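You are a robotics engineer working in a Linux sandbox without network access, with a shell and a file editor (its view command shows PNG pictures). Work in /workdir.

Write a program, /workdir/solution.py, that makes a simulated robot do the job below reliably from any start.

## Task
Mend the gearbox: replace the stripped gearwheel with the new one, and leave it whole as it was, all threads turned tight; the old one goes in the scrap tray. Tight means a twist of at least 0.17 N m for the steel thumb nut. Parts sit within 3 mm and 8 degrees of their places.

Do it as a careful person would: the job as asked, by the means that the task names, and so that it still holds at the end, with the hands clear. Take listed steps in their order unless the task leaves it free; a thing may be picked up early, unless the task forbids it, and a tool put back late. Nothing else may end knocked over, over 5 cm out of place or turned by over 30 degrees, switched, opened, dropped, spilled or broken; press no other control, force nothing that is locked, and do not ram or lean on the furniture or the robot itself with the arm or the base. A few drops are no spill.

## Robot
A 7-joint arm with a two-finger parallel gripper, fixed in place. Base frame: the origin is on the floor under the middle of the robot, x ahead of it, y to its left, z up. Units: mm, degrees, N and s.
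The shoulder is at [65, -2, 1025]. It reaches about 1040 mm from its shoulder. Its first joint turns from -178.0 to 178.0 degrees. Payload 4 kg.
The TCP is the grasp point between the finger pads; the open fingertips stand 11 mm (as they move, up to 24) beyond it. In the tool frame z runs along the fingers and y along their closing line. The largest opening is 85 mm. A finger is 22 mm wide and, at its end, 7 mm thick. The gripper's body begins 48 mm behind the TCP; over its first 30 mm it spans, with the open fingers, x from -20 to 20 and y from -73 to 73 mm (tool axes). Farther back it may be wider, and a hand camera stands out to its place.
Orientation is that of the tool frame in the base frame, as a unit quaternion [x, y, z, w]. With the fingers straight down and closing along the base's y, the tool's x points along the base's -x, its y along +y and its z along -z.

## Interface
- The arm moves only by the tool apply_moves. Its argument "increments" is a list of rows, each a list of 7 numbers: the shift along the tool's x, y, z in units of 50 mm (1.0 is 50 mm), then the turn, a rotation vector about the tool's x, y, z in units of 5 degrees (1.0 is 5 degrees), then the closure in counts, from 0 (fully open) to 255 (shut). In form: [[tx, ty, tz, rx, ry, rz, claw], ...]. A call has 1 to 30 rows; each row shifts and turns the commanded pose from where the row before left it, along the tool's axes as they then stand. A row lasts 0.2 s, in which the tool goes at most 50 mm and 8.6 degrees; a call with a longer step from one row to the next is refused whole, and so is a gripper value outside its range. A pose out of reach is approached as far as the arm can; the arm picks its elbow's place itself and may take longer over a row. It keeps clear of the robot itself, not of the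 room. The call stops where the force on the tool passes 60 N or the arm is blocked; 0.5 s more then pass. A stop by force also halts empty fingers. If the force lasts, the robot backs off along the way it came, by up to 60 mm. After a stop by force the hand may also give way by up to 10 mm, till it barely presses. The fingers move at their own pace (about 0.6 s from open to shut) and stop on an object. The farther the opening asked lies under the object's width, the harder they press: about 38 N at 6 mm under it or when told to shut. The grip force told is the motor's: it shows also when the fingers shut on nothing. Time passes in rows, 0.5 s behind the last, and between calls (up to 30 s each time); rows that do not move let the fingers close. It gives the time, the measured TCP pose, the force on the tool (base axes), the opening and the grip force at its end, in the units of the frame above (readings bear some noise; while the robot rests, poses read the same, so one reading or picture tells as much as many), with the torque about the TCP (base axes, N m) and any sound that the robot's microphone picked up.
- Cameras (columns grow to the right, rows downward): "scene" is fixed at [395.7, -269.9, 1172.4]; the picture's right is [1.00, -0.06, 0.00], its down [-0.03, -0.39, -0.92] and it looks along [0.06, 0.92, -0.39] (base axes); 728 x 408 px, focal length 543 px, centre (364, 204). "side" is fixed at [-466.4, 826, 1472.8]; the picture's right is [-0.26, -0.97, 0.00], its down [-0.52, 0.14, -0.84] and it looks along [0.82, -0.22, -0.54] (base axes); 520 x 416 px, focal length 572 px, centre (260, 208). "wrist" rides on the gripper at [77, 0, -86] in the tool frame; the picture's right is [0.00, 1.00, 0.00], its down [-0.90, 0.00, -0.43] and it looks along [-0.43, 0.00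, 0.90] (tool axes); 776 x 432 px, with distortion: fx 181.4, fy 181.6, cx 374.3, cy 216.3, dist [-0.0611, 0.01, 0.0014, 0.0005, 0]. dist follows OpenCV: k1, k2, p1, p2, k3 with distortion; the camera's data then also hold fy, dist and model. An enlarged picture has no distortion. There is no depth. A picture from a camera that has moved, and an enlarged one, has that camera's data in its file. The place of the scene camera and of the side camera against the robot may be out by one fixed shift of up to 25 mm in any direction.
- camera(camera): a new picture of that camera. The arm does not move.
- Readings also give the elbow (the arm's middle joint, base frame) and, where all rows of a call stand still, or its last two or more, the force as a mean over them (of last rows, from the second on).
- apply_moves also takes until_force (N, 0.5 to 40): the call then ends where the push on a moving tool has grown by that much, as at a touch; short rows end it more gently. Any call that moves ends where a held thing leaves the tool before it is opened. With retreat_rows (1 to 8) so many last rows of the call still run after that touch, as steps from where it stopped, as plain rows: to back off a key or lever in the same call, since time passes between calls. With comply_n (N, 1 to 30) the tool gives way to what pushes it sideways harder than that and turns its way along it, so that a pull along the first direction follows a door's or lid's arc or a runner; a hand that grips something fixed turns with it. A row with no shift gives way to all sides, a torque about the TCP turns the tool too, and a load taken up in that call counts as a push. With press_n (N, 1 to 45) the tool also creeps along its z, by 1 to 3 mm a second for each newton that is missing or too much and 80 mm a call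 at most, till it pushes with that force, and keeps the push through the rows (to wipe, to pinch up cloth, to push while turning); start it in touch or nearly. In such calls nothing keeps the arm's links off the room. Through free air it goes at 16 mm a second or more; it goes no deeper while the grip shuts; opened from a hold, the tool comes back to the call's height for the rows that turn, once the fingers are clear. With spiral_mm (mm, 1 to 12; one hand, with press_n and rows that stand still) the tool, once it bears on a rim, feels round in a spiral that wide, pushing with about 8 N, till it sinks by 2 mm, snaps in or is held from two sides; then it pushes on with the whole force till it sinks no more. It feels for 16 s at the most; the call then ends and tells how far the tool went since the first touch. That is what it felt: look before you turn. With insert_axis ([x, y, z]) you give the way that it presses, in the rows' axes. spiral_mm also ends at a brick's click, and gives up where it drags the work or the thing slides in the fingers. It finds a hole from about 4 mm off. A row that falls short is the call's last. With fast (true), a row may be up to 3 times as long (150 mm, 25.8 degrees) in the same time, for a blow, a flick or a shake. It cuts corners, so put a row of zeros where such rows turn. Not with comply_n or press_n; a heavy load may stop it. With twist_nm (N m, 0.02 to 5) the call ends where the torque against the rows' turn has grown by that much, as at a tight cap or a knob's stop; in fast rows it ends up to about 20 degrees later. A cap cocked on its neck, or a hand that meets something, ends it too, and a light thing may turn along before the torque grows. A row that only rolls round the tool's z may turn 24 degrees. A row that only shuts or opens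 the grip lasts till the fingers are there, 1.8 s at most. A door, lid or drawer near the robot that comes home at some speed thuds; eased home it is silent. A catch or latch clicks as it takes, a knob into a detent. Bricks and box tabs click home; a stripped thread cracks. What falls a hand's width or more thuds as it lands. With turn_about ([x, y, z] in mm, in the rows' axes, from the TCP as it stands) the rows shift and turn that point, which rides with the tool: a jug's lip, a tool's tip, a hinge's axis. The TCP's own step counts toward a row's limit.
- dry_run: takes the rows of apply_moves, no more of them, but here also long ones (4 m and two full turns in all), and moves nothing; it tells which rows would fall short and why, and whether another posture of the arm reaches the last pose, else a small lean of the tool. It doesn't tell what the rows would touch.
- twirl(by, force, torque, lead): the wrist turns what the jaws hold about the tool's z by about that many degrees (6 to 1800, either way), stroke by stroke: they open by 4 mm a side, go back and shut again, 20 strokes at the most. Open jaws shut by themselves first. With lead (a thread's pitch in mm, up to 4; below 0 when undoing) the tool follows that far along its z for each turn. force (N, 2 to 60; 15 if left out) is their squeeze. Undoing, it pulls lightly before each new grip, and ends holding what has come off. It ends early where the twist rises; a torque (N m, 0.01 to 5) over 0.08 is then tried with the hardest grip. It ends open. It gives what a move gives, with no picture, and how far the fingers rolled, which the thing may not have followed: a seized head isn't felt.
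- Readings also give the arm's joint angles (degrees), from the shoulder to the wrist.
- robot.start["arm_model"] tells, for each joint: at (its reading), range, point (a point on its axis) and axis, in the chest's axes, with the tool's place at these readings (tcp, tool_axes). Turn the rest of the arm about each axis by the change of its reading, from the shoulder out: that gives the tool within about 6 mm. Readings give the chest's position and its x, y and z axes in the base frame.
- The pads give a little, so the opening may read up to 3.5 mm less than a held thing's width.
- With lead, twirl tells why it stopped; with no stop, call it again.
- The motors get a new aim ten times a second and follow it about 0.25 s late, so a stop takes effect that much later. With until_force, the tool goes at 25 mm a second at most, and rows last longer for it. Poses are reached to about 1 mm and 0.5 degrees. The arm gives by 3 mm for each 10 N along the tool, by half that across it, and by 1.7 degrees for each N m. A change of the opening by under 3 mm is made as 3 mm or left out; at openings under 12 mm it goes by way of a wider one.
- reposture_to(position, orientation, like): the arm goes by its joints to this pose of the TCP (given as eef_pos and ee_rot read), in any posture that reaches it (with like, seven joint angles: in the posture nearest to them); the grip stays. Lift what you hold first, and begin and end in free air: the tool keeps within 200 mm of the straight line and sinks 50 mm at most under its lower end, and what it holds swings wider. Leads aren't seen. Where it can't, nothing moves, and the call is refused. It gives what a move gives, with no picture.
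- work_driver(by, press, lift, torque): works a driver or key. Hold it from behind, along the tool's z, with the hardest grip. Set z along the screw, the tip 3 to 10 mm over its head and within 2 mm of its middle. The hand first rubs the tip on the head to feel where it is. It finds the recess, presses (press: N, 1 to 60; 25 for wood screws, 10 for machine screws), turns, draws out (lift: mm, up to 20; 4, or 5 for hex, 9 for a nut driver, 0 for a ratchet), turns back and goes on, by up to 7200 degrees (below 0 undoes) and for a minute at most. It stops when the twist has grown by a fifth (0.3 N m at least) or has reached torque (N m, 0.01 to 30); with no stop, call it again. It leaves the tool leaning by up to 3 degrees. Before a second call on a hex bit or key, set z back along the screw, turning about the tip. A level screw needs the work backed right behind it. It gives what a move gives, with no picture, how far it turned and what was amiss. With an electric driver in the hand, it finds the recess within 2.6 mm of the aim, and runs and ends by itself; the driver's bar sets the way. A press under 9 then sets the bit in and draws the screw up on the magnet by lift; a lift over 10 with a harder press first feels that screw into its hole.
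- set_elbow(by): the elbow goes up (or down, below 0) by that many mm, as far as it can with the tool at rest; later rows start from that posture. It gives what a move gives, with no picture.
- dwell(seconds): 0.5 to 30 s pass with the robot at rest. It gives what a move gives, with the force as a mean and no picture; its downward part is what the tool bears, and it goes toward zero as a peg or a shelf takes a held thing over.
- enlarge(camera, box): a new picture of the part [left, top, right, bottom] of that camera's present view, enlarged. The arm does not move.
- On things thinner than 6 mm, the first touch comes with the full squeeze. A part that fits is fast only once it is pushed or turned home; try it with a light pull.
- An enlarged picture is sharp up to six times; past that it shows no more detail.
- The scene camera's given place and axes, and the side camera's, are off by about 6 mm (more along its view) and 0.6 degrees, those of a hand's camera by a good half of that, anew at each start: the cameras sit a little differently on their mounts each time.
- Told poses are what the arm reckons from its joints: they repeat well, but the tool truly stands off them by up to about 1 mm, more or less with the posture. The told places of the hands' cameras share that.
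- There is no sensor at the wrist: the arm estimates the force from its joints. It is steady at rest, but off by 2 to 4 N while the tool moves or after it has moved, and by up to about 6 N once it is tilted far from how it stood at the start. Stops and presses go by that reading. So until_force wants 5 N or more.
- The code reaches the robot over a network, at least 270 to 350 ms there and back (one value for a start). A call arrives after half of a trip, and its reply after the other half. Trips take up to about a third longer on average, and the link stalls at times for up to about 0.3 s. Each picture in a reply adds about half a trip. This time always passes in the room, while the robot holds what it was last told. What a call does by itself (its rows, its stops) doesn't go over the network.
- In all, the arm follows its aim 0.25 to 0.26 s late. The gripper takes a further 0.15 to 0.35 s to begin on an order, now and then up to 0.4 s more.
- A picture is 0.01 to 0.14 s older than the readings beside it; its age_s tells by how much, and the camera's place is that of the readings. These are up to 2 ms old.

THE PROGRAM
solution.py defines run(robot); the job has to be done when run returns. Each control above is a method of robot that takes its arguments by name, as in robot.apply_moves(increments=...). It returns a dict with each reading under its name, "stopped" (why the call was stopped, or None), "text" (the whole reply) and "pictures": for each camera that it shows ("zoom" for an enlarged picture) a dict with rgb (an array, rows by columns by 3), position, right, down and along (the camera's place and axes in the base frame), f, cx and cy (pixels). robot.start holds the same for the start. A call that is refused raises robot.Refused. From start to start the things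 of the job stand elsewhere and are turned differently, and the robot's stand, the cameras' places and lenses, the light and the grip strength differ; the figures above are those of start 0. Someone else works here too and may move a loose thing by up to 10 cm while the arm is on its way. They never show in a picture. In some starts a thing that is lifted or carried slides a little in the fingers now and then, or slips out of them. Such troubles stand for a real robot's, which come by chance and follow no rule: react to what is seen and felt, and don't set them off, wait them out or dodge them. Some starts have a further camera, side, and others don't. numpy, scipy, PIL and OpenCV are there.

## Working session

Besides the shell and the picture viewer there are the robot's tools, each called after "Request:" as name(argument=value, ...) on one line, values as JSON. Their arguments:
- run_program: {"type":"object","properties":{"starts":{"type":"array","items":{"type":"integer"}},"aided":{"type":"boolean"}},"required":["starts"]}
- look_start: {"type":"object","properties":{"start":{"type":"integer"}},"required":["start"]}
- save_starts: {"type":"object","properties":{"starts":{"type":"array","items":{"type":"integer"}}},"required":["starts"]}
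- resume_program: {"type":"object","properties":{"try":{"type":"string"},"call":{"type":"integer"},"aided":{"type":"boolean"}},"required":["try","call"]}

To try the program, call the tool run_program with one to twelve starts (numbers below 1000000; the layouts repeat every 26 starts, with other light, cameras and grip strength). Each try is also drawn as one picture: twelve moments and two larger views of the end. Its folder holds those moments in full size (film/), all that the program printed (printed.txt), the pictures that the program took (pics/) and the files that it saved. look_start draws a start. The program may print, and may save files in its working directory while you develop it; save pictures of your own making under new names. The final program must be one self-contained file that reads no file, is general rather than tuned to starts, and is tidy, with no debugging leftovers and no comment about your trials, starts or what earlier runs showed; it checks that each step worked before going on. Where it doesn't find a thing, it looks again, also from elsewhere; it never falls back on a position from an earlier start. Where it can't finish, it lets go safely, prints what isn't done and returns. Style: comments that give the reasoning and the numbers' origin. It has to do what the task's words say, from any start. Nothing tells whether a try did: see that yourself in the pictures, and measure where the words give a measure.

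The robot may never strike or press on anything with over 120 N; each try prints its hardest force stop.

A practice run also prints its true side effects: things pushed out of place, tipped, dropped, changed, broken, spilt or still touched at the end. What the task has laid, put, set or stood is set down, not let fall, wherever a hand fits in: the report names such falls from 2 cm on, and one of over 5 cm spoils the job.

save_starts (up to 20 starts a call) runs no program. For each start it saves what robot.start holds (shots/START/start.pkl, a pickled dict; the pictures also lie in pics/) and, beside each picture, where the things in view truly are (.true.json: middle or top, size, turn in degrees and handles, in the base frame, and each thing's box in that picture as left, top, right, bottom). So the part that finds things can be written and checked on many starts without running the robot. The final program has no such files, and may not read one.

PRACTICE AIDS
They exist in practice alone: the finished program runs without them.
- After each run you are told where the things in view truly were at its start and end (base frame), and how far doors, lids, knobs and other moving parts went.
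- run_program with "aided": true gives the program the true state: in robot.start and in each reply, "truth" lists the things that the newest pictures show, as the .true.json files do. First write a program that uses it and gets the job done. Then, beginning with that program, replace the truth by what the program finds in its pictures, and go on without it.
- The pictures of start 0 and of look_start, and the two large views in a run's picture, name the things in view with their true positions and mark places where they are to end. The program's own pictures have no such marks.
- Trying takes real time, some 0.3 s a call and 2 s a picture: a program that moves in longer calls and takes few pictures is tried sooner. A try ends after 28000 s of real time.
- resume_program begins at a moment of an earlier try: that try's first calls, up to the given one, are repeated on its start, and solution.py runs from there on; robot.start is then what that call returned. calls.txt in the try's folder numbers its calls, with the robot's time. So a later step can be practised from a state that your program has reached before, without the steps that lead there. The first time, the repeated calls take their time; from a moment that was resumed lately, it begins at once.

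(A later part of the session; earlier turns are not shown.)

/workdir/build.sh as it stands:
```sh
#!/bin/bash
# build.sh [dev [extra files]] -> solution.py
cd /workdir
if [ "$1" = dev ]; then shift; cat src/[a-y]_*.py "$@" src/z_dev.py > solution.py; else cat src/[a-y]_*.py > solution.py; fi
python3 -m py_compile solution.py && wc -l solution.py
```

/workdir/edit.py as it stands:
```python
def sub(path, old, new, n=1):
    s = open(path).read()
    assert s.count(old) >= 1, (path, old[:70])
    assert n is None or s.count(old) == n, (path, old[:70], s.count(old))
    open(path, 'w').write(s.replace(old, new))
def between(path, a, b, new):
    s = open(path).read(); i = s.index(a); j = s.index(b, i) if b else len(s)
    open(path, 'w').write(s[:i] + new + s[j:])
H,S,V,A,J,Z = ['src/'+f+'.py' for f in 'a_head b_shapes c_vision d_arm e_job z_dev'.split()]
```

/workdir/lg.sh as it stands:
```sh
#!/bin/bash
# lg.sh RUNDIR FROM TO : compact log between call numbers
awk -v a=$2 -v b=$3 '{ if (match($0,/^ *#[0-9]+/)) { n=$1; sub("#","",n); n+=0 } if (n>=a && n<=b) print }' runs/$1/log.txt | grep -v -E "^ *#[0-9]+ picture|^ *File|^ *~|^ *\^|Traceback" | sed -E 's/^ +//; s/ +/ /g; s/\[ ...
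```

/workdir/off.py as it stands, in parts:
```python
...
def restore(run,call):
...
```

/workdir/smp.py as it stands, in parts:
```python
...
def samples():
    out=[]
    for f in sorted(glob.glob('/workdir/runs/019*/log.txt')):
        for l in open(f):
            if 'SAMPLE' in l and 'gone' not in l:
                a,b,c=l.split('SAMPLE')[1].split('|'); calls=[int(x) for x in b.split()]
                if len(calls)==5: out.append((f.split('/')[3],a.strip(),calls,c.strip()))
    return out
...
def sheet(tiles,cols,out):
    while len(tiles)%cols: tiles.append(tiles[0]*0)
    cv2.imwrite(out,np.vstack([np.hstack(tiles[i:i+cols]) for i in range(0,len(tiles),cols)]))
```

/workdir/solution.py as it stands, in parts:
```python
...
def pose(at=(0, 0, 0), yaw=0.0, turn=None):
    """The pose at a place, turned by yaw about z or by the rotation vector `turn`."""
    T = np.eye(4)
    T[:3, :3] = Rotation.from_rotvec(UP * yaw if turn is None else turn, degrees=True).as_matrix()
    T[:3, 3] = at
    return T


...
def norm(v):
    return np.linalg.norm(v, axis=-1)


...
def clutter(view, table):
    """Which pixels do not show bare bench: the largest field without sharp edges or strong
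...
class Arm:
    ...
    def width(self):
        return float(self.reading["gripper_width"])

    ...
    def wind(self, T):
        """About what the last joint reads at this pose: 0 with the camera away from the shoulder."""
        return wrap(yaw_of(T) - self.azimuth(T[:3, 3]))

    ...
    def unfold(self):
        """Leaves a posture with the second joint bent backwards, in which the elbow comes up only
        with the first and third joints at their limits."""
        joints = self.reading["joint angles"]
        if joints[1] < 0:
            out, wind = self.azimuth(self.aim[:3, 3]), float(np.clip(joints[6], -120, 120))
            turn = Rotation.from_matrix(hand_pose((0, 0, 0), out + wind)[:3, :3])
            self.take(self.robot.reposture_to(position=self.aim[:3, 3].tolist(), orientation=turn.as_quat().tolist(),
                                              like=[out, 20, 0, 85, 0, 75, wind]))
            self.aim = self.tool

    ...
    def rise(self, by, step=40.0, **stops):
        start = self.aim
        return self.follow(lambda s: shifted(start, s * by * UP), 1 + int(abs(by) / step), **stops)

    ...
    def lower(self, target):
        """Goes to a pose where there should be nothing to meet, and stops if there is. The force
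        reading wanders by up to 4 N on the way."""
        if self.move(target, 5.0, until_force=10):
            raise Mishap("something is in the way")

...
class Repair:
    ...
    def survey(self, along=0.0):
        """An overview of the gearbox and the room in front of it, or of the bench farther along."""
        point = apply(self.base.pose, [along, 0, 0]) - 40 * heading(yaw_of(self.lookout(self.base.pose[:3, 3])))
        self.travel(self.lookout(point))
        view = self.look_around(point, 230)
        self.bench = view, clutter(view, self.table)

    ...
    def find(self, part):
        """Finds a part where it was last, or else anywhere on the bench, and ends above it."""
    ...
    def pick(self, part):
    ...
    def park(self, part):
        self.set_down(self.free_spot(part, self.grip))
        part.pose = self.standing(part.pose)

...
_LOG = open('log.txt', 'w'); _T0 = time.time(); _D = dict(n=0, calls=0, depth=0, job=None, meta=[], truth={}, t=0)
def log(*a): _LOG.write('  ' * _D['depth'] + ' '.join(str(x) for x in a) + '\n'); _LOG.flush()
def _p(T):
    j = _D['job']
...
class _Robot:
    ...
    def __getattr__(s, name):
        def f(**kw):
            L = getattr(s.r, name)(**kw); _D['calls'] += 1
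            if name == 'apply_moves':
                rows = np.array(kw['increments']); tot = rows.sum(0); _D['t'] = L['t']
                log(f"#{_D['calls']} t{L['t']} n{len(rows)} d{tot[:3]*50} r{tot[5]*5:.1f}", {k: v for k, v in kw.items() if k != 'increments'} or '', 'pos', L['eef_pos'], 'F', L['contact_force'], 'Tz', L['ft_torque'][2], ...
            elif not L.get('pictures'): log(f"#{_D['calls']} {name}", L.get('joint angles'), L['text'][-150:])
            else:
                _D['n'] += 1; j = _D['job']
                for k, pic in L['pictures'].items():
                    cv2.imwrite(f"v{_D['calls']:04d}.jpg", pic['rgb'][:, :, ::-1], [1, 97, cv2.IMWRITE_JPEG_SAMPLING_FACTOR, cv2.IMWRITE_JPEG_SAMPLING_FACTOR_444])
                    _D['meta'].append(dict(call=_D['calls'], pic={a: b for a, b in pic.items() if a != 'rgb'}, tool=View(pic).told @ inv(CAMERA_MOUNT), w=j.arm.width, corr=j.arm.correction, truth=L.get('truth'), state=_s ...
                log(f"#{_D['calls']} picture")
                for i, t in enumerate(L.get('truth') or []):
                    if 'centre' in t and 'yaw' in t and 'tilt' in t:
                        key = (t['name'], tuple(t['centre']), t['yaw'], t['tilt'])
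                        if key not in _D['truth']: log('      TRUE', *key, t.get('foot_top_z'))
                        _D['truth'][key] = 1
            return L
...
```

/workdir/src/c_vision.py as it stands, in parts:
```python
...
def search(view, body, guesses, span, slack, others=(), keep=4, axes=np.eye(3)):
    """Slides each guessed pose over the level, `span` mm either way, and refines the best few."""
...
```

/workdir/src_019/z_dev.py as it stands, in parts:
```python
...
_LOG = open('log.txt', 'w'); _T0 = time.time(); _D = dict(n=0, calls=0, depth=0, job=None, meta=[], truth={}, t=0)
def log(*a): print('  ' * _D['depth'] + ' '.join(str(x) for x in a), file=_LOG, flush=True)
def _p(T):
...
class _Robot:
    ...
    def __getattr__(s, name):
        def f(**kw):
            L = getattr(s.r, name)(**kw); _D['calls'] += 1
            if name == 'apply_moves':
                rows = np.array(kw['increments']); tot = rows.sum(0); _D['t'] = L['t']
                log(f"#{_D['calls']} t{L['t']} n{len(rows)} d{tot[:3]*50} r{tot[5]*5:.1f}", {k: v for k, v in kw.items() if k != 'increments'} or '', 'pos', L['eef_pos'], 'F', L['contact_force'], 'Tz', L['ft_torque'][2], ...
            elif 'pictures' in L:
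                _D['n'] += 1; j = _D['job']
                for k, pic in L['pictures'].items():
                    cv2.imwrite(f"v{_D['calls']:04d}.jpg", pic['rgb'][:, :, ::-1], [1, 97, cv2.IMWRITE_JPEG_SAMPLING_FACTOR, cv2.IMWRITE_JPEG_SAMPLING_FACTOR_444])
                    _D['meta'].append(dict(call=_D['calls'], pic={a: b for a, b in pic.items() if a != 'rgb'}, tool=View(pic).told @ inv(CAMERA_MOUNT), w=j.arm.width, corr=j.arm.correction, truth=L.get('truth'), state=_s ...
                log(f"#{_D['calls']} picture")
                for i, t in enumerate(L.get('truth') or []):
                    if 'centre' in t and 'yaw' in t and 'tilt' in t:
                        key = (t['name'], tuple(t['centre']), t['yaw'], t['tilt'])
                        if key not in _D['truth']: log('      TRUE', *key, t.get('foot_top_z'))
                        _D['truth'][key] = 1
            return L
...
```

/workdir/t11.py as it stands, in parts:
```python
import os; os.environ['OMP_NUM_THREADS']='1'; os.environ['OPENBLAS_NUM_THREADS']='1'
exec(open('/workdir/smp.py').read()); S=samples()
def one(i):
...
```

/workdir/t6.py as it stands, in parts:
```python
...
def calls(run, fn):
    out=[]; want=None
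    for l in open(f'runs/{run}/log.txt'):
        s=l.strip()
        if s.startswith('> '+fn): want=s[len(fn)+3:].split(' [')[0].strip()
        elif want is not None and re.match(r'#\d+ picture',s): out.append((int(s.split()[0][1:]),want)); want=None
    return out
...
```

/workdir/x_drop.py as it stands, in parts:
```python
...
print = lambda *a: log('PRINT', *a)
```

```bash
cd /workdir && sed -i "/^print = lambda/d" x_drop.py && python3 - <<'E'
exec(open('edit.py').read())
sub(Z,"def log(*a): print('  ' * _D['depth'] + ' '.join(str(x) for x in a), file=_LOG, flush=True)","def log(*a): _LOG.write('  ' * _D['depth'] + ' '.join(str(x) for x in a) + '\\n'); _LOG.flush()")
sub(Z,"elif 'pictures' in L:","elif not L.get('pictures'): log(f\"#{_D['calls']} {name}\", L.get('joint angles'), L['text'][-150:])\n            else:")
E
echo "print = lambda *a: log('PRINT', *a)" >> x_drop.py; ./build.sh dev x_drop.py
cat > smoke.py <<'E'
# runs the built dev solution.py against a stub robot that moves perfectly and replays recorded pictures
import os,sys
exec(open('/workdir/smp.py').read()); S=samples(); os.makedirs('/tmp/smoke',exist_ok=True); os.chdir('/tmp/smoke')
exec(compile(open('/workdir/solution.py').read(),'solution.py','exec'))
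for i in map(int,sys.argv[1:]):
    s=S[i]; before=restore(s[0],s[2][0])[1]; views=[restore(s[0],c)[1] for c in s[2][1:]]; j,v,m=restore(s[0],s[2][1])
    p=[p for p in j.parts if p.name==s[1]][0]; p.fallen=True; j.bench=before,clutter(before,j.table)
    class Stub:
        T=m['tool']; w=60
        def apply_moves(s,increments,**k):
            for r in increments: s.T=s.T@pose(np.array(r[:3])*50,turn=np.array(r[3:6])*5); assert norm(r[:3])<=1 and (norm(r[3:6])<=1.72 or norm(r[:5])<1e-6), r
            w=85*(1-r[6]/255); w+=7*any(abs(w+7-b[0])<.01 for b in p.bands)
            return {'eef_pos':s.T[:3,3]-np.mean(j.arm.offsets,0),'ee_rot':Rotation.from_matrix(s.T[:3,:3]).as_quat(),'gripper_width':w,'stopped':'f' if k.get('until_force')==6 else None,'joint angles':[0]*6+[j.arm.wind(s.T)]}
    j.arm.robot=Stub(); j.arm.rise(0); j.arm.look=lambda pts: views.pop(0) if len(views)>1 else views[0]; j.leads=lambda *a,f=j.leads: f(*a)[:1]
    try: j.find(p); j.pick(p); j.park(p); j.survey(); sys.stdout.write(f'{i} ok\n')
    except Mishap as e: sys.stdout.write(f'{i} mishap {e}\n')
E
python3 smoke.py 23 38 2>&1 | tail -12
```

```text
1741 solution.py
23 ok
38 mishap there was no room for the fingers
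```

Request:
run_program(starts=[31,26,27,30,37,8], aided=true)

```text
start 31: the program ran to its end; ended at 2489 s after 815 calls; force stops 0; side effects: none; picture: runs/021_start31/film.png
truly, at the start (base frame, mm): drive pinion middle [499.0, 432.0, 778.0], turned -45.0 degrees; gearwheel middle [528.0, 226.0, 750.0], turned -155.0 degrees; shaft spacer middle [529.0, 402.0, 778.0], turned -45.0 degrees; output gear middle [559.0, 372.0, 778.0], turned -45.0 degrees; gear bridge middle [529.0, 402.0, 790.0], turned -45.0 degrees; crank wheel middle [499.0, 432.0, 812.0], turned -45.0 degrees; steel thumb nut middle [462.0, 469.0, 796.0], turned -45.0 degrees; steel thumb nut middle [596.0, 334.0, 796.0], turned -45.0 degrees; stripped gearwheel middle [530.0, 403.0, 762.0], turned -45.0 degrees; scrap top [312.0, 564.0, 744.0], turned -23.0 degrees
truly, at the end (base frame, mm): drive pinion middle [498.0, 430.0, 778.0], turned -46.0 degrees; gearwheel middle [466.0, 277.0, 750.0], turned -45.0 degrees; shaft spacer middle [528.0, 400.0, 778.0], turned -45.0 degrees; output gear middle [557.0, 369.0, 778.0], turned -45.0 degrees; gear bridge middle [528.0, 400.0, 790.0], turned -45.0 degrees; crank wheel middle [417.0, 347.0, 760.0], turned 9.0 degrees; steel thumb nut middle [327.0, 386.0, 747.0], turned 143.0 degrees; steel thumb nut middle [640.0, 272.0, 747.0], turned 176.0 degrees; stripped gearwheel middle [529.0, 401.0, 762.0], turned -46.0 degrees; scrap top [311.0, 565.0, 744.0], turned -24.0 degrees; gearbox base middle [528.0, 400.0, 769.0], turned -45.0 degrees; scrap tray middle [311.0, 565.0, 754.0], turned -24.0 degrees

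start 26: the program ran to its end; ended at 2394 s after 770 calls; force stops 0; side effects: none; picture: runs/021_start26/film.png
truly, at the start (base frame, mm): drive pinion middle [499.0, 502.0, 778.0], turned -45.0 degrees; gearwheel middle [631.0, 233.0, 750.0], turned -46.0 degrees; output gear middle [559.0, 442.0, 778.0], turned -45.0 degrees; gear bridge middle [529.0, 472.0, 790.0], turned -45.0 degrees; crank wheel middle [499.0, 502.0, 812.0], turned -45.0 degrees; steel thumb nut middle [462.0, 540.0, 796.0], turned -45.0 degrees; steel thumb nut middle [596.0, 405.0, 796.0], turned -45.0 degrees; stripped gearwheel middle [530.0, 474.0, 762.0], turned -45.0 degrees; scrap top [347.0, 672.0, 744.0], turned -24.0 degrees; roller cheek middle [125.0, 748.0, 750.0], turned -32.0 degrees; scrap tray middle [347.0, 672.0, 754.0], turned -24.0 degrees
truly, at the end (base frame, mm): drive pinion middle [498.0, 502.0, 778.0], turned -45.0 degrees; gearwheel middle [347.0, 420.0, 750.0], turned -45.0 degrees; shaft spacer middle [559.0, 442.0, 757.0], turned -44.0 degrees; shaft spacer middle [371.0, 480.0, 745.0], turned -133.0 degrees; output gear middle [270.0, 540.0, 756.0], turned 134.0 degrees; gear bridge middle [505.0, 306.0, 746.0], turned -30.0 degrees; crank wheel middle [421.0, 404.0, 760.0], turned -165.0 degrees; steel thumb nut middle [355.0, 552.0, 747.0], turned 124.0 degrees; steel thumb nut middle [644.0, 346.0, 747.0], turned 31.0 degrees; stripped gearwheel middle [707.0, 297.0, 750.0], turned -108.0 degrees; scrap top [347.0, 672.0, 744.0], turned -24.0 degrees; gearbox base middle [528.0, 472.0, 769.0], turned -45.0 degrees; scrap tray middle [347.0, 672.0, 754.0], turned -24.0 degrees

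start 27: the program ran to its end; ended at 2203 s after 704 calls; force stops 0; side effects: none; picture: runs/021_start27/film.png
truly, at the start (base frame, mm): drive pinion middle [428.0, 502.0, 778.0], turned -45.0 degrees; gearwheel middle [542.0, 208.0, 750.0], turned 142.0 degrees; output gear middle [488.0, 442.0, 778.0], turned -45.0 degrees; gear bridge middle [458.0, 472.0, 790.0], turned -45.0 degrees; crank wheel middle [428.0, 502.0, 812.0], turned -45.0 degrees; steel thumb nut middle [391.0, 540.0, 796.0], turned -45.0 degrees; steel thumb nut middle [525.0, 405.0, 796.0], turned -45.0 degrees; stripped gearwheel middle [460.0, 474.0, 762.0], turned -45.0 degrees; scrap top [296.0, 634.0, 744.0], turned -71.0 degrees; scrap tray middle [296.0, 634.0, 754.0], turned -71.0 degrees; roller cheek middle [55.0, 748.0, 750.0], turned -32.0 degrees
truly, at the end (base frame, mm): drive pinion middle [428.0, 502.0, 778.0], turned -45.0 degrees; gearwheel middle [537.0, 266.0, 750.0], turned 135.0 degrees; shaft spacer middle [488.0, 443.0, 757.0], turned -41.0 degrees; shaft spacer middle [359.0, 336.0, 745.0], turned -100.0 degrees; output gear middle [643.0, 287.0, 756.0], turned -75.0 degrees; gear bridge middle [427.0, 389.0, 746.0], turned -47.0 degrees; crank wheel middle [343.0, 417.0, 760.0], turned 19.0 degrees; steel thumb nut middle [267.0, 512.0, 747.0], turned 5.0 degrees; steel thumb nut middle [580.0, 336.0, 747.0], turned 154.0 degrees; stripped gearwheel middle [419.0, 286.0, 750.0], turned -44.0 degrees; scrap top [296.0, 634.0, 744.0], turned -71.0 degrees; gearbox base middle [458.0, 472.0, 769.0], turned -45.0 degrees; gearbox leaflet middle [597.0, 685.0, 873.0], turned -53.0 degrees

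start 30: the program ran to its end; ended at 2157 s after 713 calls; force stops 0; side effects: none; picture: runs/021_start30/film.png
truly, at the start (base frame, mm): drive pinion middle [464.0, 467.0, 778.0], turned -45.0 degrees; gearwheel middle [681.0, 280.0, 750.0], turned -21.0 degrees; shaft spacer middle [494.0, 437.0, 778.0], turned -45.0 degrees; output gear middle [524.0, 407.0, 778.0], turned -45.0 degrees; gear bridge middle [494.0, 437.0, 790.0], turned -45.0 degrees; crank wheel middle [464.0, 467.0, 812.0], turned -45.0 degrees; steel thumb nut middle [426.0, 504.0, 796.0], turned -45.0 degrees; steel thumb nut middle [561.0, 370.0, 796.0], turned -45.0 degrees; stripped gearwheel middle [495.0, 439.0, 762.0], turned -45.0 degrees; scrap top [275.0, 625.0, 744.0], turned -30.0 degrees; gearbox base middle [494.0, 437.0, 769.0], turned -45.0 degrees; scrap tray middle [275.0, 625.0, 754.0], turned -30.0 degrees
truly, at the end (base frame, mm): drive pinion middle [464.0, 467.0, 778.0], turned -47.0 degrees; gearwheel middle [617.0, 343.0, 750.0], turned -66.0 degrees; shaft spacer middle [524.0, 407.0, 757.0], turned -45.0 degrees; shaft spacer middle [392.0, 313.0, 745.0], turned 119.0 degrees; output gear middle [609.0, 224.0, 756.0], turned -75.0 degrees; gear bridge middle [473.0, 344.0, 746.0], turned -52.0 degrees; crank wheel middle [376.0, 381.0, 760.0], turned -167.0 degrees; steel thumb nut middle [270.0, 501.0, 747.0], turned 59.0 degrees; steel thumb nut middle [565.0, 292.0, 747.0], turned 149.0 degrees; stripped gearwheel middle [444.0, 252.0, 750.0], turned -45.0 degrees; scrap top [275.0, 625.0, 744.0], turned -30.0 degrees; gearbox base middle [493.0, 437.0, 769.0], turned -45.0 degrees; gearbox leaflet middle [676.0, 595.0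, 873.0], turned -61.0 degrees

start 37: the program ran to its end; ended at 2599 s after 827 calls; force stops 0; side effects: none; picture: runs/021_start37/film.png
truly, at the start (base frame, mm): drive pinion middle [464.0, 396.0, 778.0], turned -45.0 degrees; gearwheel middle [718.0, 177.0, 750.0], turned 58.0 degrees; output gear middle [524.0, 336.0, 778.0], turned -45.0 degrees; gear bridge middle [494.0, 366.0, 790.0], turned -45.0 degrees; crank wheel middle [464.0, 396.0, 812.0], turned -45.0 degrees; steel thumb nut middle [426.0, 433.0, 796.0], turned -45.0 degrees; steel thumb nut middle [561.0, 299.0, 796.0], turned -45.0 degrees; stripped gearwheel middle [495.0, 368.0, 762.0], turned -45.0 degrees; scrap top [308.0, 587.0, 744.0], turned -64.0 degrees; gearbox base middle [494.0, 366.0, 769.0], turned -45.0 degrees
truly, at the end (base frame, mm): drive pinion middle [463.0, 396.0, 778.0], turned -45.0 degrees; gearwheel middle [275.0, 395.0, 750.0], turned 40.0 degrees; shaft spacer middle [523.0, 336.0, 757.0], turned -45.0 degrees; shaft spacer middle [400.0, 245.0, 745.0], turned -164.0 degrees; output gear middle [450.0, 201.0, 756.0], turned -165.0 degrees; gear bridge middle [468.0, 295.0, 746.0], turned -44.0 degrees; crank wheel middle [359.0, 294.0, 760.0], turned 175.0 degrees; steel thumb nut middle [332.0, 465.0, 747.0], turned -5.0 degrees; steel thumb nut middle [601.0, 233.0, 747.0], turned 85.0 degrees; stripped gearwheel middle [576.0, 164.0, 750.0], turned -35.0 degrees; scrap top [308.0, 587.0, 744.0], turned -64.0 degrees; scrap tray middle [308.0, 587.0, 754.0], turned -64.0 degrees; gearbox base middle [493.0, 366.0, 769.0], turned -45.0 degrees; roller cheek middle [90.0, 642.0, 750.0], turned -32.0 degrees

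start 8: the program ran to its end; ended at 2550 s after 669 calls; force stops 0; side effects: none; picture: runs/021_start8/film.png
truly, at the start (base frame, mm): drive pinion middle [464.0, 396.0, 778.0], turned -45.0 degrees; gearwheel middle [646.0, 127.0, 750.0], turned -133.0 degrees; output gear middle [524.0, 336.0, 778.0], turned -45.0 degrees; gear bridge middle [494.0, 366.0, 790.0], turned -45.0 degrees; crank wheel middle [464.0, 396.0, 812.0], turned -45.0 degrees; steel thumb nut middle [426.0, 433.0, 796.0], turned -45.0 degrees; steel thumb nut middle [561.0, 299.0, 796.0], turned -45.0 degrees; stripped gearwheel middle [495.0, 368.0, 762.0], turned -45.0 degrees; scrap top [285.0, 522.0, 744.0], turned -71.0 degrees
truly, at the end (base frame, mm): drive pinion middle [461.0, 394.0, 778.0], turned -44.0 degrees; gearwheel middle [646.0, 127.0, 750.0], turned -133.0 degrees; output gear middle [522.0, 335.0, 778.0], turned -43.0 degrees; gear bridge middle [492.0, 364.0, 790.0], turned -43.0 degrees; crank wheel middle [285.0, 324.0, 752.0], turned 144.0 degrees; steel thumb nut middle [423.0, 429.0, 802.0], turned -42.0 degrees; steel thumb nut middle [561.0, 299.0, 796.0], turned -43.0 degrees; stripped gearwheel middle [493.0, 366.0, 762.0], turned -43.0 degrees; scrap top [285.0, 522.0, 744.0], turned -71.0 degrees; gearbox base middle [492.0, 364.0, 769.0], turned -43.0 degrees; gearbox leaflet middle [706.0, 538.0, 873.0], turned -30.0 degrees; scrap tray middle [285.0, 522.0, 754.0], turned -71.0 degrees
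```

```bash
cd /workdir; cat > rec.py <<'E'
import sys,glob,re,itertools
for f in sorted(glob.glob(f'/workdir/runs/{sys.argv[1]}*/log.txt')):
    o=[]; n=0
    for l in open(f):
        s=l.strip(); m=re.match(r'#(\d+)',s)
        if m: n=int(m[1])
        if s.startswith('DROPPED'): o.append(f'{s[8:11]}@{n}')
        elif s.startswith('= search_tumbled'): m=re.search(r'(\d\.\d+) n.* t([\d.]+) ',s); o.append(f'{m[1][1:]}/{float(m[2]):.0f}' if m else '-')
        elif s.startswith('!!') and 'dropped' not in s: o.append(f"!{' '.join(s.split()[2:])[-26:]}@{n}")
        elif s.startswith('> park'): o.append('P')
        elif s.startswith('RESULT'): o.append('OK |' if s.endswith('ok') else f'FAILED@{n} |')
        if o and o[-1].startswith('FAILED'): break
    print(f.split('/')[3][4:], ' '.join(o))
E
python3 rec.py 021
```

```text
start26 cra@49 .69/44 .37/2 .18/105 .34/110 .19/111 P .82/0 OK | thu@156 .81/141 P !slipped out of the fingers@175 .80/180 P .65/91 .87/90 P .88/1 OK | thu@288 .86/179 P !slipped out of the fingers@309 .83/180 P .87/90 P .86/0 OK | bri@381 .82/0 OK | spa@406 .69/89 .11/91 .41/68 .48/117 .66/80 P .82/0 OK | out@479 .81/15 P .85/0 OK | str@524 .67/177 .21/91 .21/90 .25/106 .17/94 P .77/180 P .76/176 P .74/180 .21/74 .13/95 .19/108 .26/52 P .61/90 .20/94 .58/91 .20/106 .58/90 P .82/0 OK | new@738 .77/0 P .79/0 OK |
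start27 cra@49 .56/152 .27/98 .25/108 .27/106 .27/66 P .63/44 .12/74 .20/106 .28/108 .66/44 P .79/1 OK | thu@204 .82/179 P .71/90 .10/83 .03/89 .21/84 .82/90 P .88/1 OK | thu@340 .73/180 .36/90 .33/103 .01/85 P .87/90 !slipped out of the fingers@399 .68/1 .74/1 .34/71 .77/2 OK | bri@443 .76/2 OK | spa@468 .87/0 P .71/180 .44/96 .01/96 .23/88 .86/1 OK | out@537 .79/0 P .79/0 OK | str@582 .70/2 .20/93 .29/106 .19/108 .33/105 P .75/0 OK | new@648 .72/5 .17/92 .17/98 .26/70 .79/5 P .75/0 OK |
start30 cra@49 .64/44 .40/1 .20/72 .30/109 .69/44 P .79/0 OK | thu@157 .74/178 .53/90 .07/95 .31/70 .28/60 P .81/90 P .86/1 OK | thu@291 .85/180 P .80/90 P .87/0 OK | bri@361 .79/0 OK | spa@386 .67/90 .11/89 .39/100 .41/75 .57/84 !as no room for the fingers@425 .66/90 .38/72 .00/86 .44/103 .46/68 !as no room for the fingers@464 .67/90 .39/77 .00/84 .60/73 .04/87 !as no room for the fingers@503 .69/89 .10/89 .44/77 .52/74 .15/99 !as no room for the fingers@542 .73/92 .03/90 .53/112 .49/92 .04/91 P .83/179 OK | out@614 .81/0 P .82/0 OK | str@659 .76/0 P .77/0 OK | new@701 .80/0 OK |
start31 cra@50 .53/152 .26/84 .13/87 .23/72 .30/76 P .57/45 .27/115 .29/76 .21/106 .56/45 P .61/1 .21/73 .25/106 .26/110 .62/1 OK | thu@229 .70/179 .49/92 .43/76 .09/76 .71/179 P .80/90 P .67/1 .00/81 .42/75 .08/98 .65/2 OK | !oes not come off by itself@385 thu@402 .84/142 P .66/90 .42/75 .78/90 P .66/1 .68/2 .62/1 OK | !n the bench for the bridge@495 FAILED@495 |
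start37 cra@49 .71/44 .23/82 .31/66 .24/51 .36/79 P .77/0 OK | thu@157 .85/179 P .89/90 P .70/1 .16/93 .41/108 .34/77 .84/0 OK | thu@293 .89/180 P .81/90 P .82/1 OK | bri@365 .84/0 OK | spa@390 .69/179 .04/97 .63/108 .45/79 .72/179 P .72/180 .37/96 .33/64 .35/78 .87/179 OK | out@483 .80/11 P .86/0 OK | str@529 .16/87 .67/180 .17/92 .12/93 .34/100 P .73/176 .20/68 .30/112 .74/176 .11/88 P .74/180 .09/120 .29/111 - .18/105 P .09/108 .46/90 .19/106 .39/71 .54/90 P .76/0 OK | new@743 .76/180 P .54/90 .13/80 .23/106 .30/73 .54/90 P .78/0 OK |
start8 cra@49 .57/150 .33/111 .33/67 .25/77 .34/110 !t get there (out of reach)@85 .59/150 .28/72 .24/109 .18/98 .59/150 !t get there (out of reach)@122 .60/150 .29/72 .25/109 .27/72 .60/150 !t get there (out of reach)@159 .58/151 .24/106 .27/109 .27/66 .58/151 !t get there (out of reach)@196 .60/150 .26/73 .25/110 .16/96 .60/151 !t get there (out of reach)@233 .60/150 .31/73 .25/109 .22/106 .60/150 !t get there (out of reach)@270 .60/150 .30/73 .22/76 .27/73 .60/150 !t get there (out of reach)@307 .59/150 .28/72 .22/110 .29/74 .61/151 !t get there (out of reach)@344 .60/150 .24/106 .24/109 .26/107 .61/150 !t get there (out of reach)@381 !t get there (out of reach)@387 !t get there (out of reach)@392 !ld not be put in its place@393 FAILED@393 |
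```

```bash
cd /workdir && ./lg.sh 021_start8 80 86 230 | grep -v TRUE; echo; ./lg.sh 021_start8 382 388 230 | grep -v TRUE; echo; ./lg.sh 021_start26 166 176 200 | grep -v "= search"; echo; ./lg.sh 021_start26 592 606 200 | grep -v "= search"
```

```text
#80 t298.3 n15 d[0.06 0.06 0.08] r119.9 pos [407.0, 352.8, 840.6] F [1.8, 0.1, -0.9] Tz -0.05 w 50.9 0.2 j [ 66 41 34 94 -27 53 23] 
#82 t302.6 n15 d[ 0.02 -0.08 0.17] r119.9 pos [406.9, 352.6, 840.7] F [0.7, -0.8, -1.6] Tz 0.07 w 50.9 0.1 j [ 81 52 64 95 -50 66 -79] 
= search_tumbled 0.34 n1366 t110.3 box[-46.08 -33.2 44.44] y31.3 
< sight_fallen True
> pick crank wheel 
> grasp_pose crank wheel 
< grasp_pose t125.9 box[-118.13 -189.05 25.71] y89.3 46 58.0
#84 t336.9 n15 d[-92.8 64.12 -9.88] r-118.7 pos [276.0, 316.6, 851.3] F [0.6, 0.0, -1.5] Tz 0.07 w 58.8 0.0 j [ 83 29 38 116 -26 44 15] 
#85 t339.3 n7 d[-4.24 -0.22 10.14] r1.6 pos [276.8, 317.1, 844.1] F [1.2, -0.1, -0.7] Tz 0.22 w 58.8 0.1 j [ 62 23 -5 145 -43 -23 21] 
!! Mishap the arm did not get there (out of reach)
PRINT crank wheel: the arm did not get there (out of reach); trying again
> recover 
#86 t340.8 n1 d[0. 0. 0.] r-0.0 pos [276.7, 317.3, 844.1] F [1.3, -0.1, -0.6] Tz 0.21 w 70.8 0.0 j [ 62 23 -5 145 -43 -23 21] 
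> find crank wheel 

#382 t2091.8 n1 d[0. 0. 0.] r-0.0 pos [276.1, 316.7, 843.3] F [1.9, 0.6, -2.4] Tz 0.17 w 70.3 0.1 j [ 51 25 -21 145 -53 -30 30] 
> find crank wheel 
#383 t2095.7 n4 d[ 2.36 0.12 -6.31] r-0.5 pos [276.3, 317.0, 851.1] F [0.8, 0.4, -1.9] Tz 0.01 w 70.8 0.1 j [ 26 33 -42 114 -149 -45 136] 
#384 t2098.7 n11 d[ 16.09 -12.87 10.32] r88.0 pos [293.1, 331.9, 840.8] F [1.0, 0.5, -0.2] Tz 0.33 w 70.3 0.0 j [ 36 32 -27 110 -158 -42 59] 
> survey 0 
#385 t2101.8 n11 d[ 101.1 44.09 -159.74] r-90.0 pos [401.2, 274.8, 1000.7] F [1.2, 0.7, -2.3] Tz 0.15 w 70.3 0.1 j [ -1 35 -67 89 -147 -78 156] 
> sight_fallen crank wheel <<run_path>.View object at 0x7fe7eb08b800> 
> leads crank wheel <<run_path>.View object at 0x7fe7eb08b800> 
< leads 5 items
#387 t2105.3 n16 d[ 66.04 -71.72 160.14] r-129.8 pos [341.3, 305.0, 914.4] F [1.6, -0.7, -0.4] Tz 0.33 w 70.3 0.0 j [ 11 84 -120 103 -104 -117 175] 
!! Mishap the arm did not get there (out of reach)
PRINT crank wheel: the arm did not get there (out of reach); trying again
> recover 
#388 t2106.8 n1 d[-0. 0. 0.] r-0.0 pos [341.2, 304.2, 914.8] F [1.4, -0.8, -0.6] Tz 0.33 w 82.3 0.1 j [ 10 84 -120 103 -104 -117 175] 
> find crank wheel 

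#167 t592.2 n15 d[-0.11 0.08 0.25] r-119.9 pos [458.2, 558.1, 839.6] F [0.8, -0.6, 0.1] Tz 0.04 w 28.3 0.1 j [ 42 71 -55 36 51 86 104] 
< sight_fallen True
> pick thumb nut at the crank end 
> grasp_pose thumb nut at the crank end 
< grasp_pose t173.9 box[-125.08 -9.41 36.37] y-6.2 23.2 35.2
#169 t608.1 n28 d[-6.38 -9.55 -1.82] r225.6 pos [432.8, 554.5, 841.5] F [1.3, -1.5, -0.3] Tz -0.05 w 35.2 0.0 j [ 51 58 -20 53 23 68 -120] 
#170 t611.6 n13 d[-3.11 5.64 64.11] r0.0 uf10 pos [435.1, 553.8, 776.8] F [1.3, -0.6, 1.2] Tz -0.03 w 35.2 0.1 j [ 51 62 -18 56 24 61 -121] 
#171 t613.1 n1 d[0. 0. 0.] r0.0 pos [435.0, 553.8, 777.0] F [1.2, -0.5, 1.2] Tz -0.03 w 23.2 35.8 j [ 51 62 -18 56 24 61 -121] 
> takes_along 
#172 t614.7 n3 d[ 0.38 -0.63 -6.96] r0.0 pos [434.2, 553.8, 784.4] F [1.0, -1.2, -1.3] Tz -0.02 w 23.2 35.9 j [ 51 62 -18 56 24 62 -121] 
TRUE steel thumb nut (440.0, 550.0, 760.0) -104.0 139 [744.0, 777.0]
< takes_along False
#174 t619.2 n14 d[ 3.76 -6.22 -68.56] r0.0 uf12 pos [434.8, 553.4, 853.0] F [1.2, -1.2, -1.7] Tz 0.03 w 23.2 35.5 j [ 50 58 -20 52 23 70 -119] 
< grip [ 1.4 1.15 18.55] axis [33.71 0.1 46.34] yaw -128.76
> park thumb nut at the crank end 
> free_spot thumb nut at the crank end t36.0 box[ -40.64 -705.51 -721.34] y-83.8 
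< free_spot t120.0 box[-166. -86.82 21.58] y150.1
> set_down t120.0 box[-166. -86.82 21.58] y150.1 
#175 t621.8 n20 d[-62.25 -7.04 -14.57] r-156.1 pos [399.1, 542.8, 857.2] F [0.9, -0.6, 0.0] Tz 0.04 w 16.3 0.2 j [ 46 57 -34 58 34 72 -62] heard: thud stopped in row 9: the held thing left the tool; t
!! Mishap it slipped out of the fingers
PRINT thumb nut at the crank end: it slipped out of the fingers; trying again
> recover 
> release 
#176 t623.4 n1 d[0. 0. 0.] r-0.0 pos [399.1, 542.7, 857.1] F [0.3, -0.4, 0.1] Tz 0.07 w 28.3 0.1 j [ 46 57 -34 58 34 72 -62] 
> find thumb nut at the crank end 

#592 t1798.6 n8 d[-3.13 -0.36 5.94] r-0.0 pos [674.7, 291.5, 852.8] F [-1.7, -2.1, -0.2] Tz -0.21 w 64.4 32.3 j [ -6 77 -30 42 -30 78 110] 
#593 t1802.3 n14 d[-57.79 -0.44 33.01] r0.1 uf10 pos [674.4, 291.7, 785.1] F [-0.9, -0.8, 2.5] Tz -0.15 w 64.4 32.5 j [ -6 83 -30 40 -29 76 114] 
#594 t1804.9 n16 d[-20.58 -0.02 11.88] r-0.0 uf6 pos [674.6, 291.5, 779.4] F [-0.8, -1.3, 2.9] Tz -0.02 w 64.4 32.1 j [ -6 84 -30 40 -29 76 115] stopped in row 9: force
> release 
#595 t1806.5 n1 d[ 0. 0. -0.] r-0.0 pos [674.7, 291.5, 779.5] F [-0.4, -1.5, 2.0] Tz 0.02 w 76.4 0.1 j [ -6 84 -30 39 -29 77 114] 
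> find stripped gearwheel 
#596 t1808.2 n4 d[ 50.64 0.09 -29.25] r0.0 pos [673.9, 291.1, 837.6] F [0.0, -1.8, -0.5] Tz -0.05 w 75.9 0.0 j [ -6 78 -31 42 -29 78 111] 
#597 t1810.9 n8 d[ 6.66 0.01 -9.99] r-0.0 pos [674.6, 291.5, 850.9] F [-0.9, -1.5, -1.0] Tz 0.05 w 75.9 0.0 j [25 62 -2 39 2 79 80] 
#598 t1812.6 n4 d[ 6.79 1.97 10.16] r-30.0 pos [672.8, 298.0, 839.6] F [-0.8, -1.7, 1.4] Tz 0.1 w 75.9 0.0 j [ 24 63 -7 39 7 78 107] 
> survey 0 
#599 t1815.7 n11 d[ 89.23 -206.5 -160.14] r90.0 pos [436.8, 378.2, 1001.4] F [0.7, -0.7, -0.9] Tz -0.01 w 75.9 0.0 j [52 32 12 71 -7 77 5] 
TRUE stripped gearwheel (662.0, 323.0, 751.0) -163.0 176 [738.0, 765.0]
> sight_fallen stripped gearwheel <<run_path>.View object at 0x7f547b3c3920> 
> leads stripped gearwheel <<run_path>.View object at 0x7f547b3c3920> 
< leads 5 items
#601 t1820.1 n13 d[-58.78 191.98 160.46] r-103.0 pos [660.1, 322.3, 840.9] F [-0.7, -0.7, -0.2] Tz 0.05 w 76.4 0.0 j [ 25 63 -10 39 9 78 117] 
#603 t1824.6 n15 d[0.08 0.07 0.16] r120.0 pos [660.7, 322.3, 840.9] F [-0.7, -1.6, 0.2] Tz 0.04 w 76.4 0.1 j [ 32 63 12 39 -11 78 4] 
#605 t1829.0 n15 d[-0.11 -0.04 0.16] r119.9 pos [660.9, 322.8, 841.5] F [-1.1, -2.0, 0.8] Tz 0.09 w 76.4 0.0 j [ 37 64 30 40 -28 80 -110] 
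< sight_fallen True
> pick stripped gearwheel 
> grasp_pose stripped gearwheel 
< grasp_pose t148.3 box[195.57 -11.52 33.61] y169.8 64.5 76.5
```

```bash
cd /workdir && python3 - <<'E'
exec(open('/workdir/smp.py').read()); exec(open('/workdir/t6.py').read().split("_s,_r=")[0])
T=[]
for run,c in (('021_start31',495),('021_start8',85),('021_start30',425),('021_start30',542)):
    k=max(k for k,_ in calls(run,'survey') if k<c); j,v,m=restore(run,k); im=v.rgb[:,:,::-1].copy()
    if run.endswith('31'): im[clutter(v,j.table)]//=2
    T.append(cv2.resize(im,(560,315)))
sheet(T,2,'/tmp/m.png')
E
grep -h "search_tumbled" runs/021_start30/log.txt | sed -n 17,42p | awk '{printf "%s %s | ", $3,$4}'; echo;  grep -h "search_tumbled" runs/021_start37/log.txt | sed -n 18,27p | awk '{printf "%s %s | ", $3,$4}'
```

```text
0.79 n1760 | 0.67 n276 | 0.11 n217 | 0.39 n324 | 0.41 n271 | 0.57 n269 | 0.66 n289 | 0.38 n253 | 0.00 n136 | 0.44 n195 | 0.46 n297 | 0.67 n287 | 0.39 n267 | 0.00 n162 | 0.60 n166 | 0.04 n136 | 0.69 n281 | 0.10 n218 | 0.44 n216 | 0.52 n179 | 0.15 n86 | 0.73 n253 | 0.03 n172 | 0.53 n201 | 0.49 n127 | 0.04 n157 | 
0.69 n324 | 0.04 n109 | 0.63 n324 | 0.45 n316 | 0.72 n325 | 0.72 n326 | 0.37 n286 | 0.33 n327 | 0.35 n312 | 0.87 n327 | 
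```

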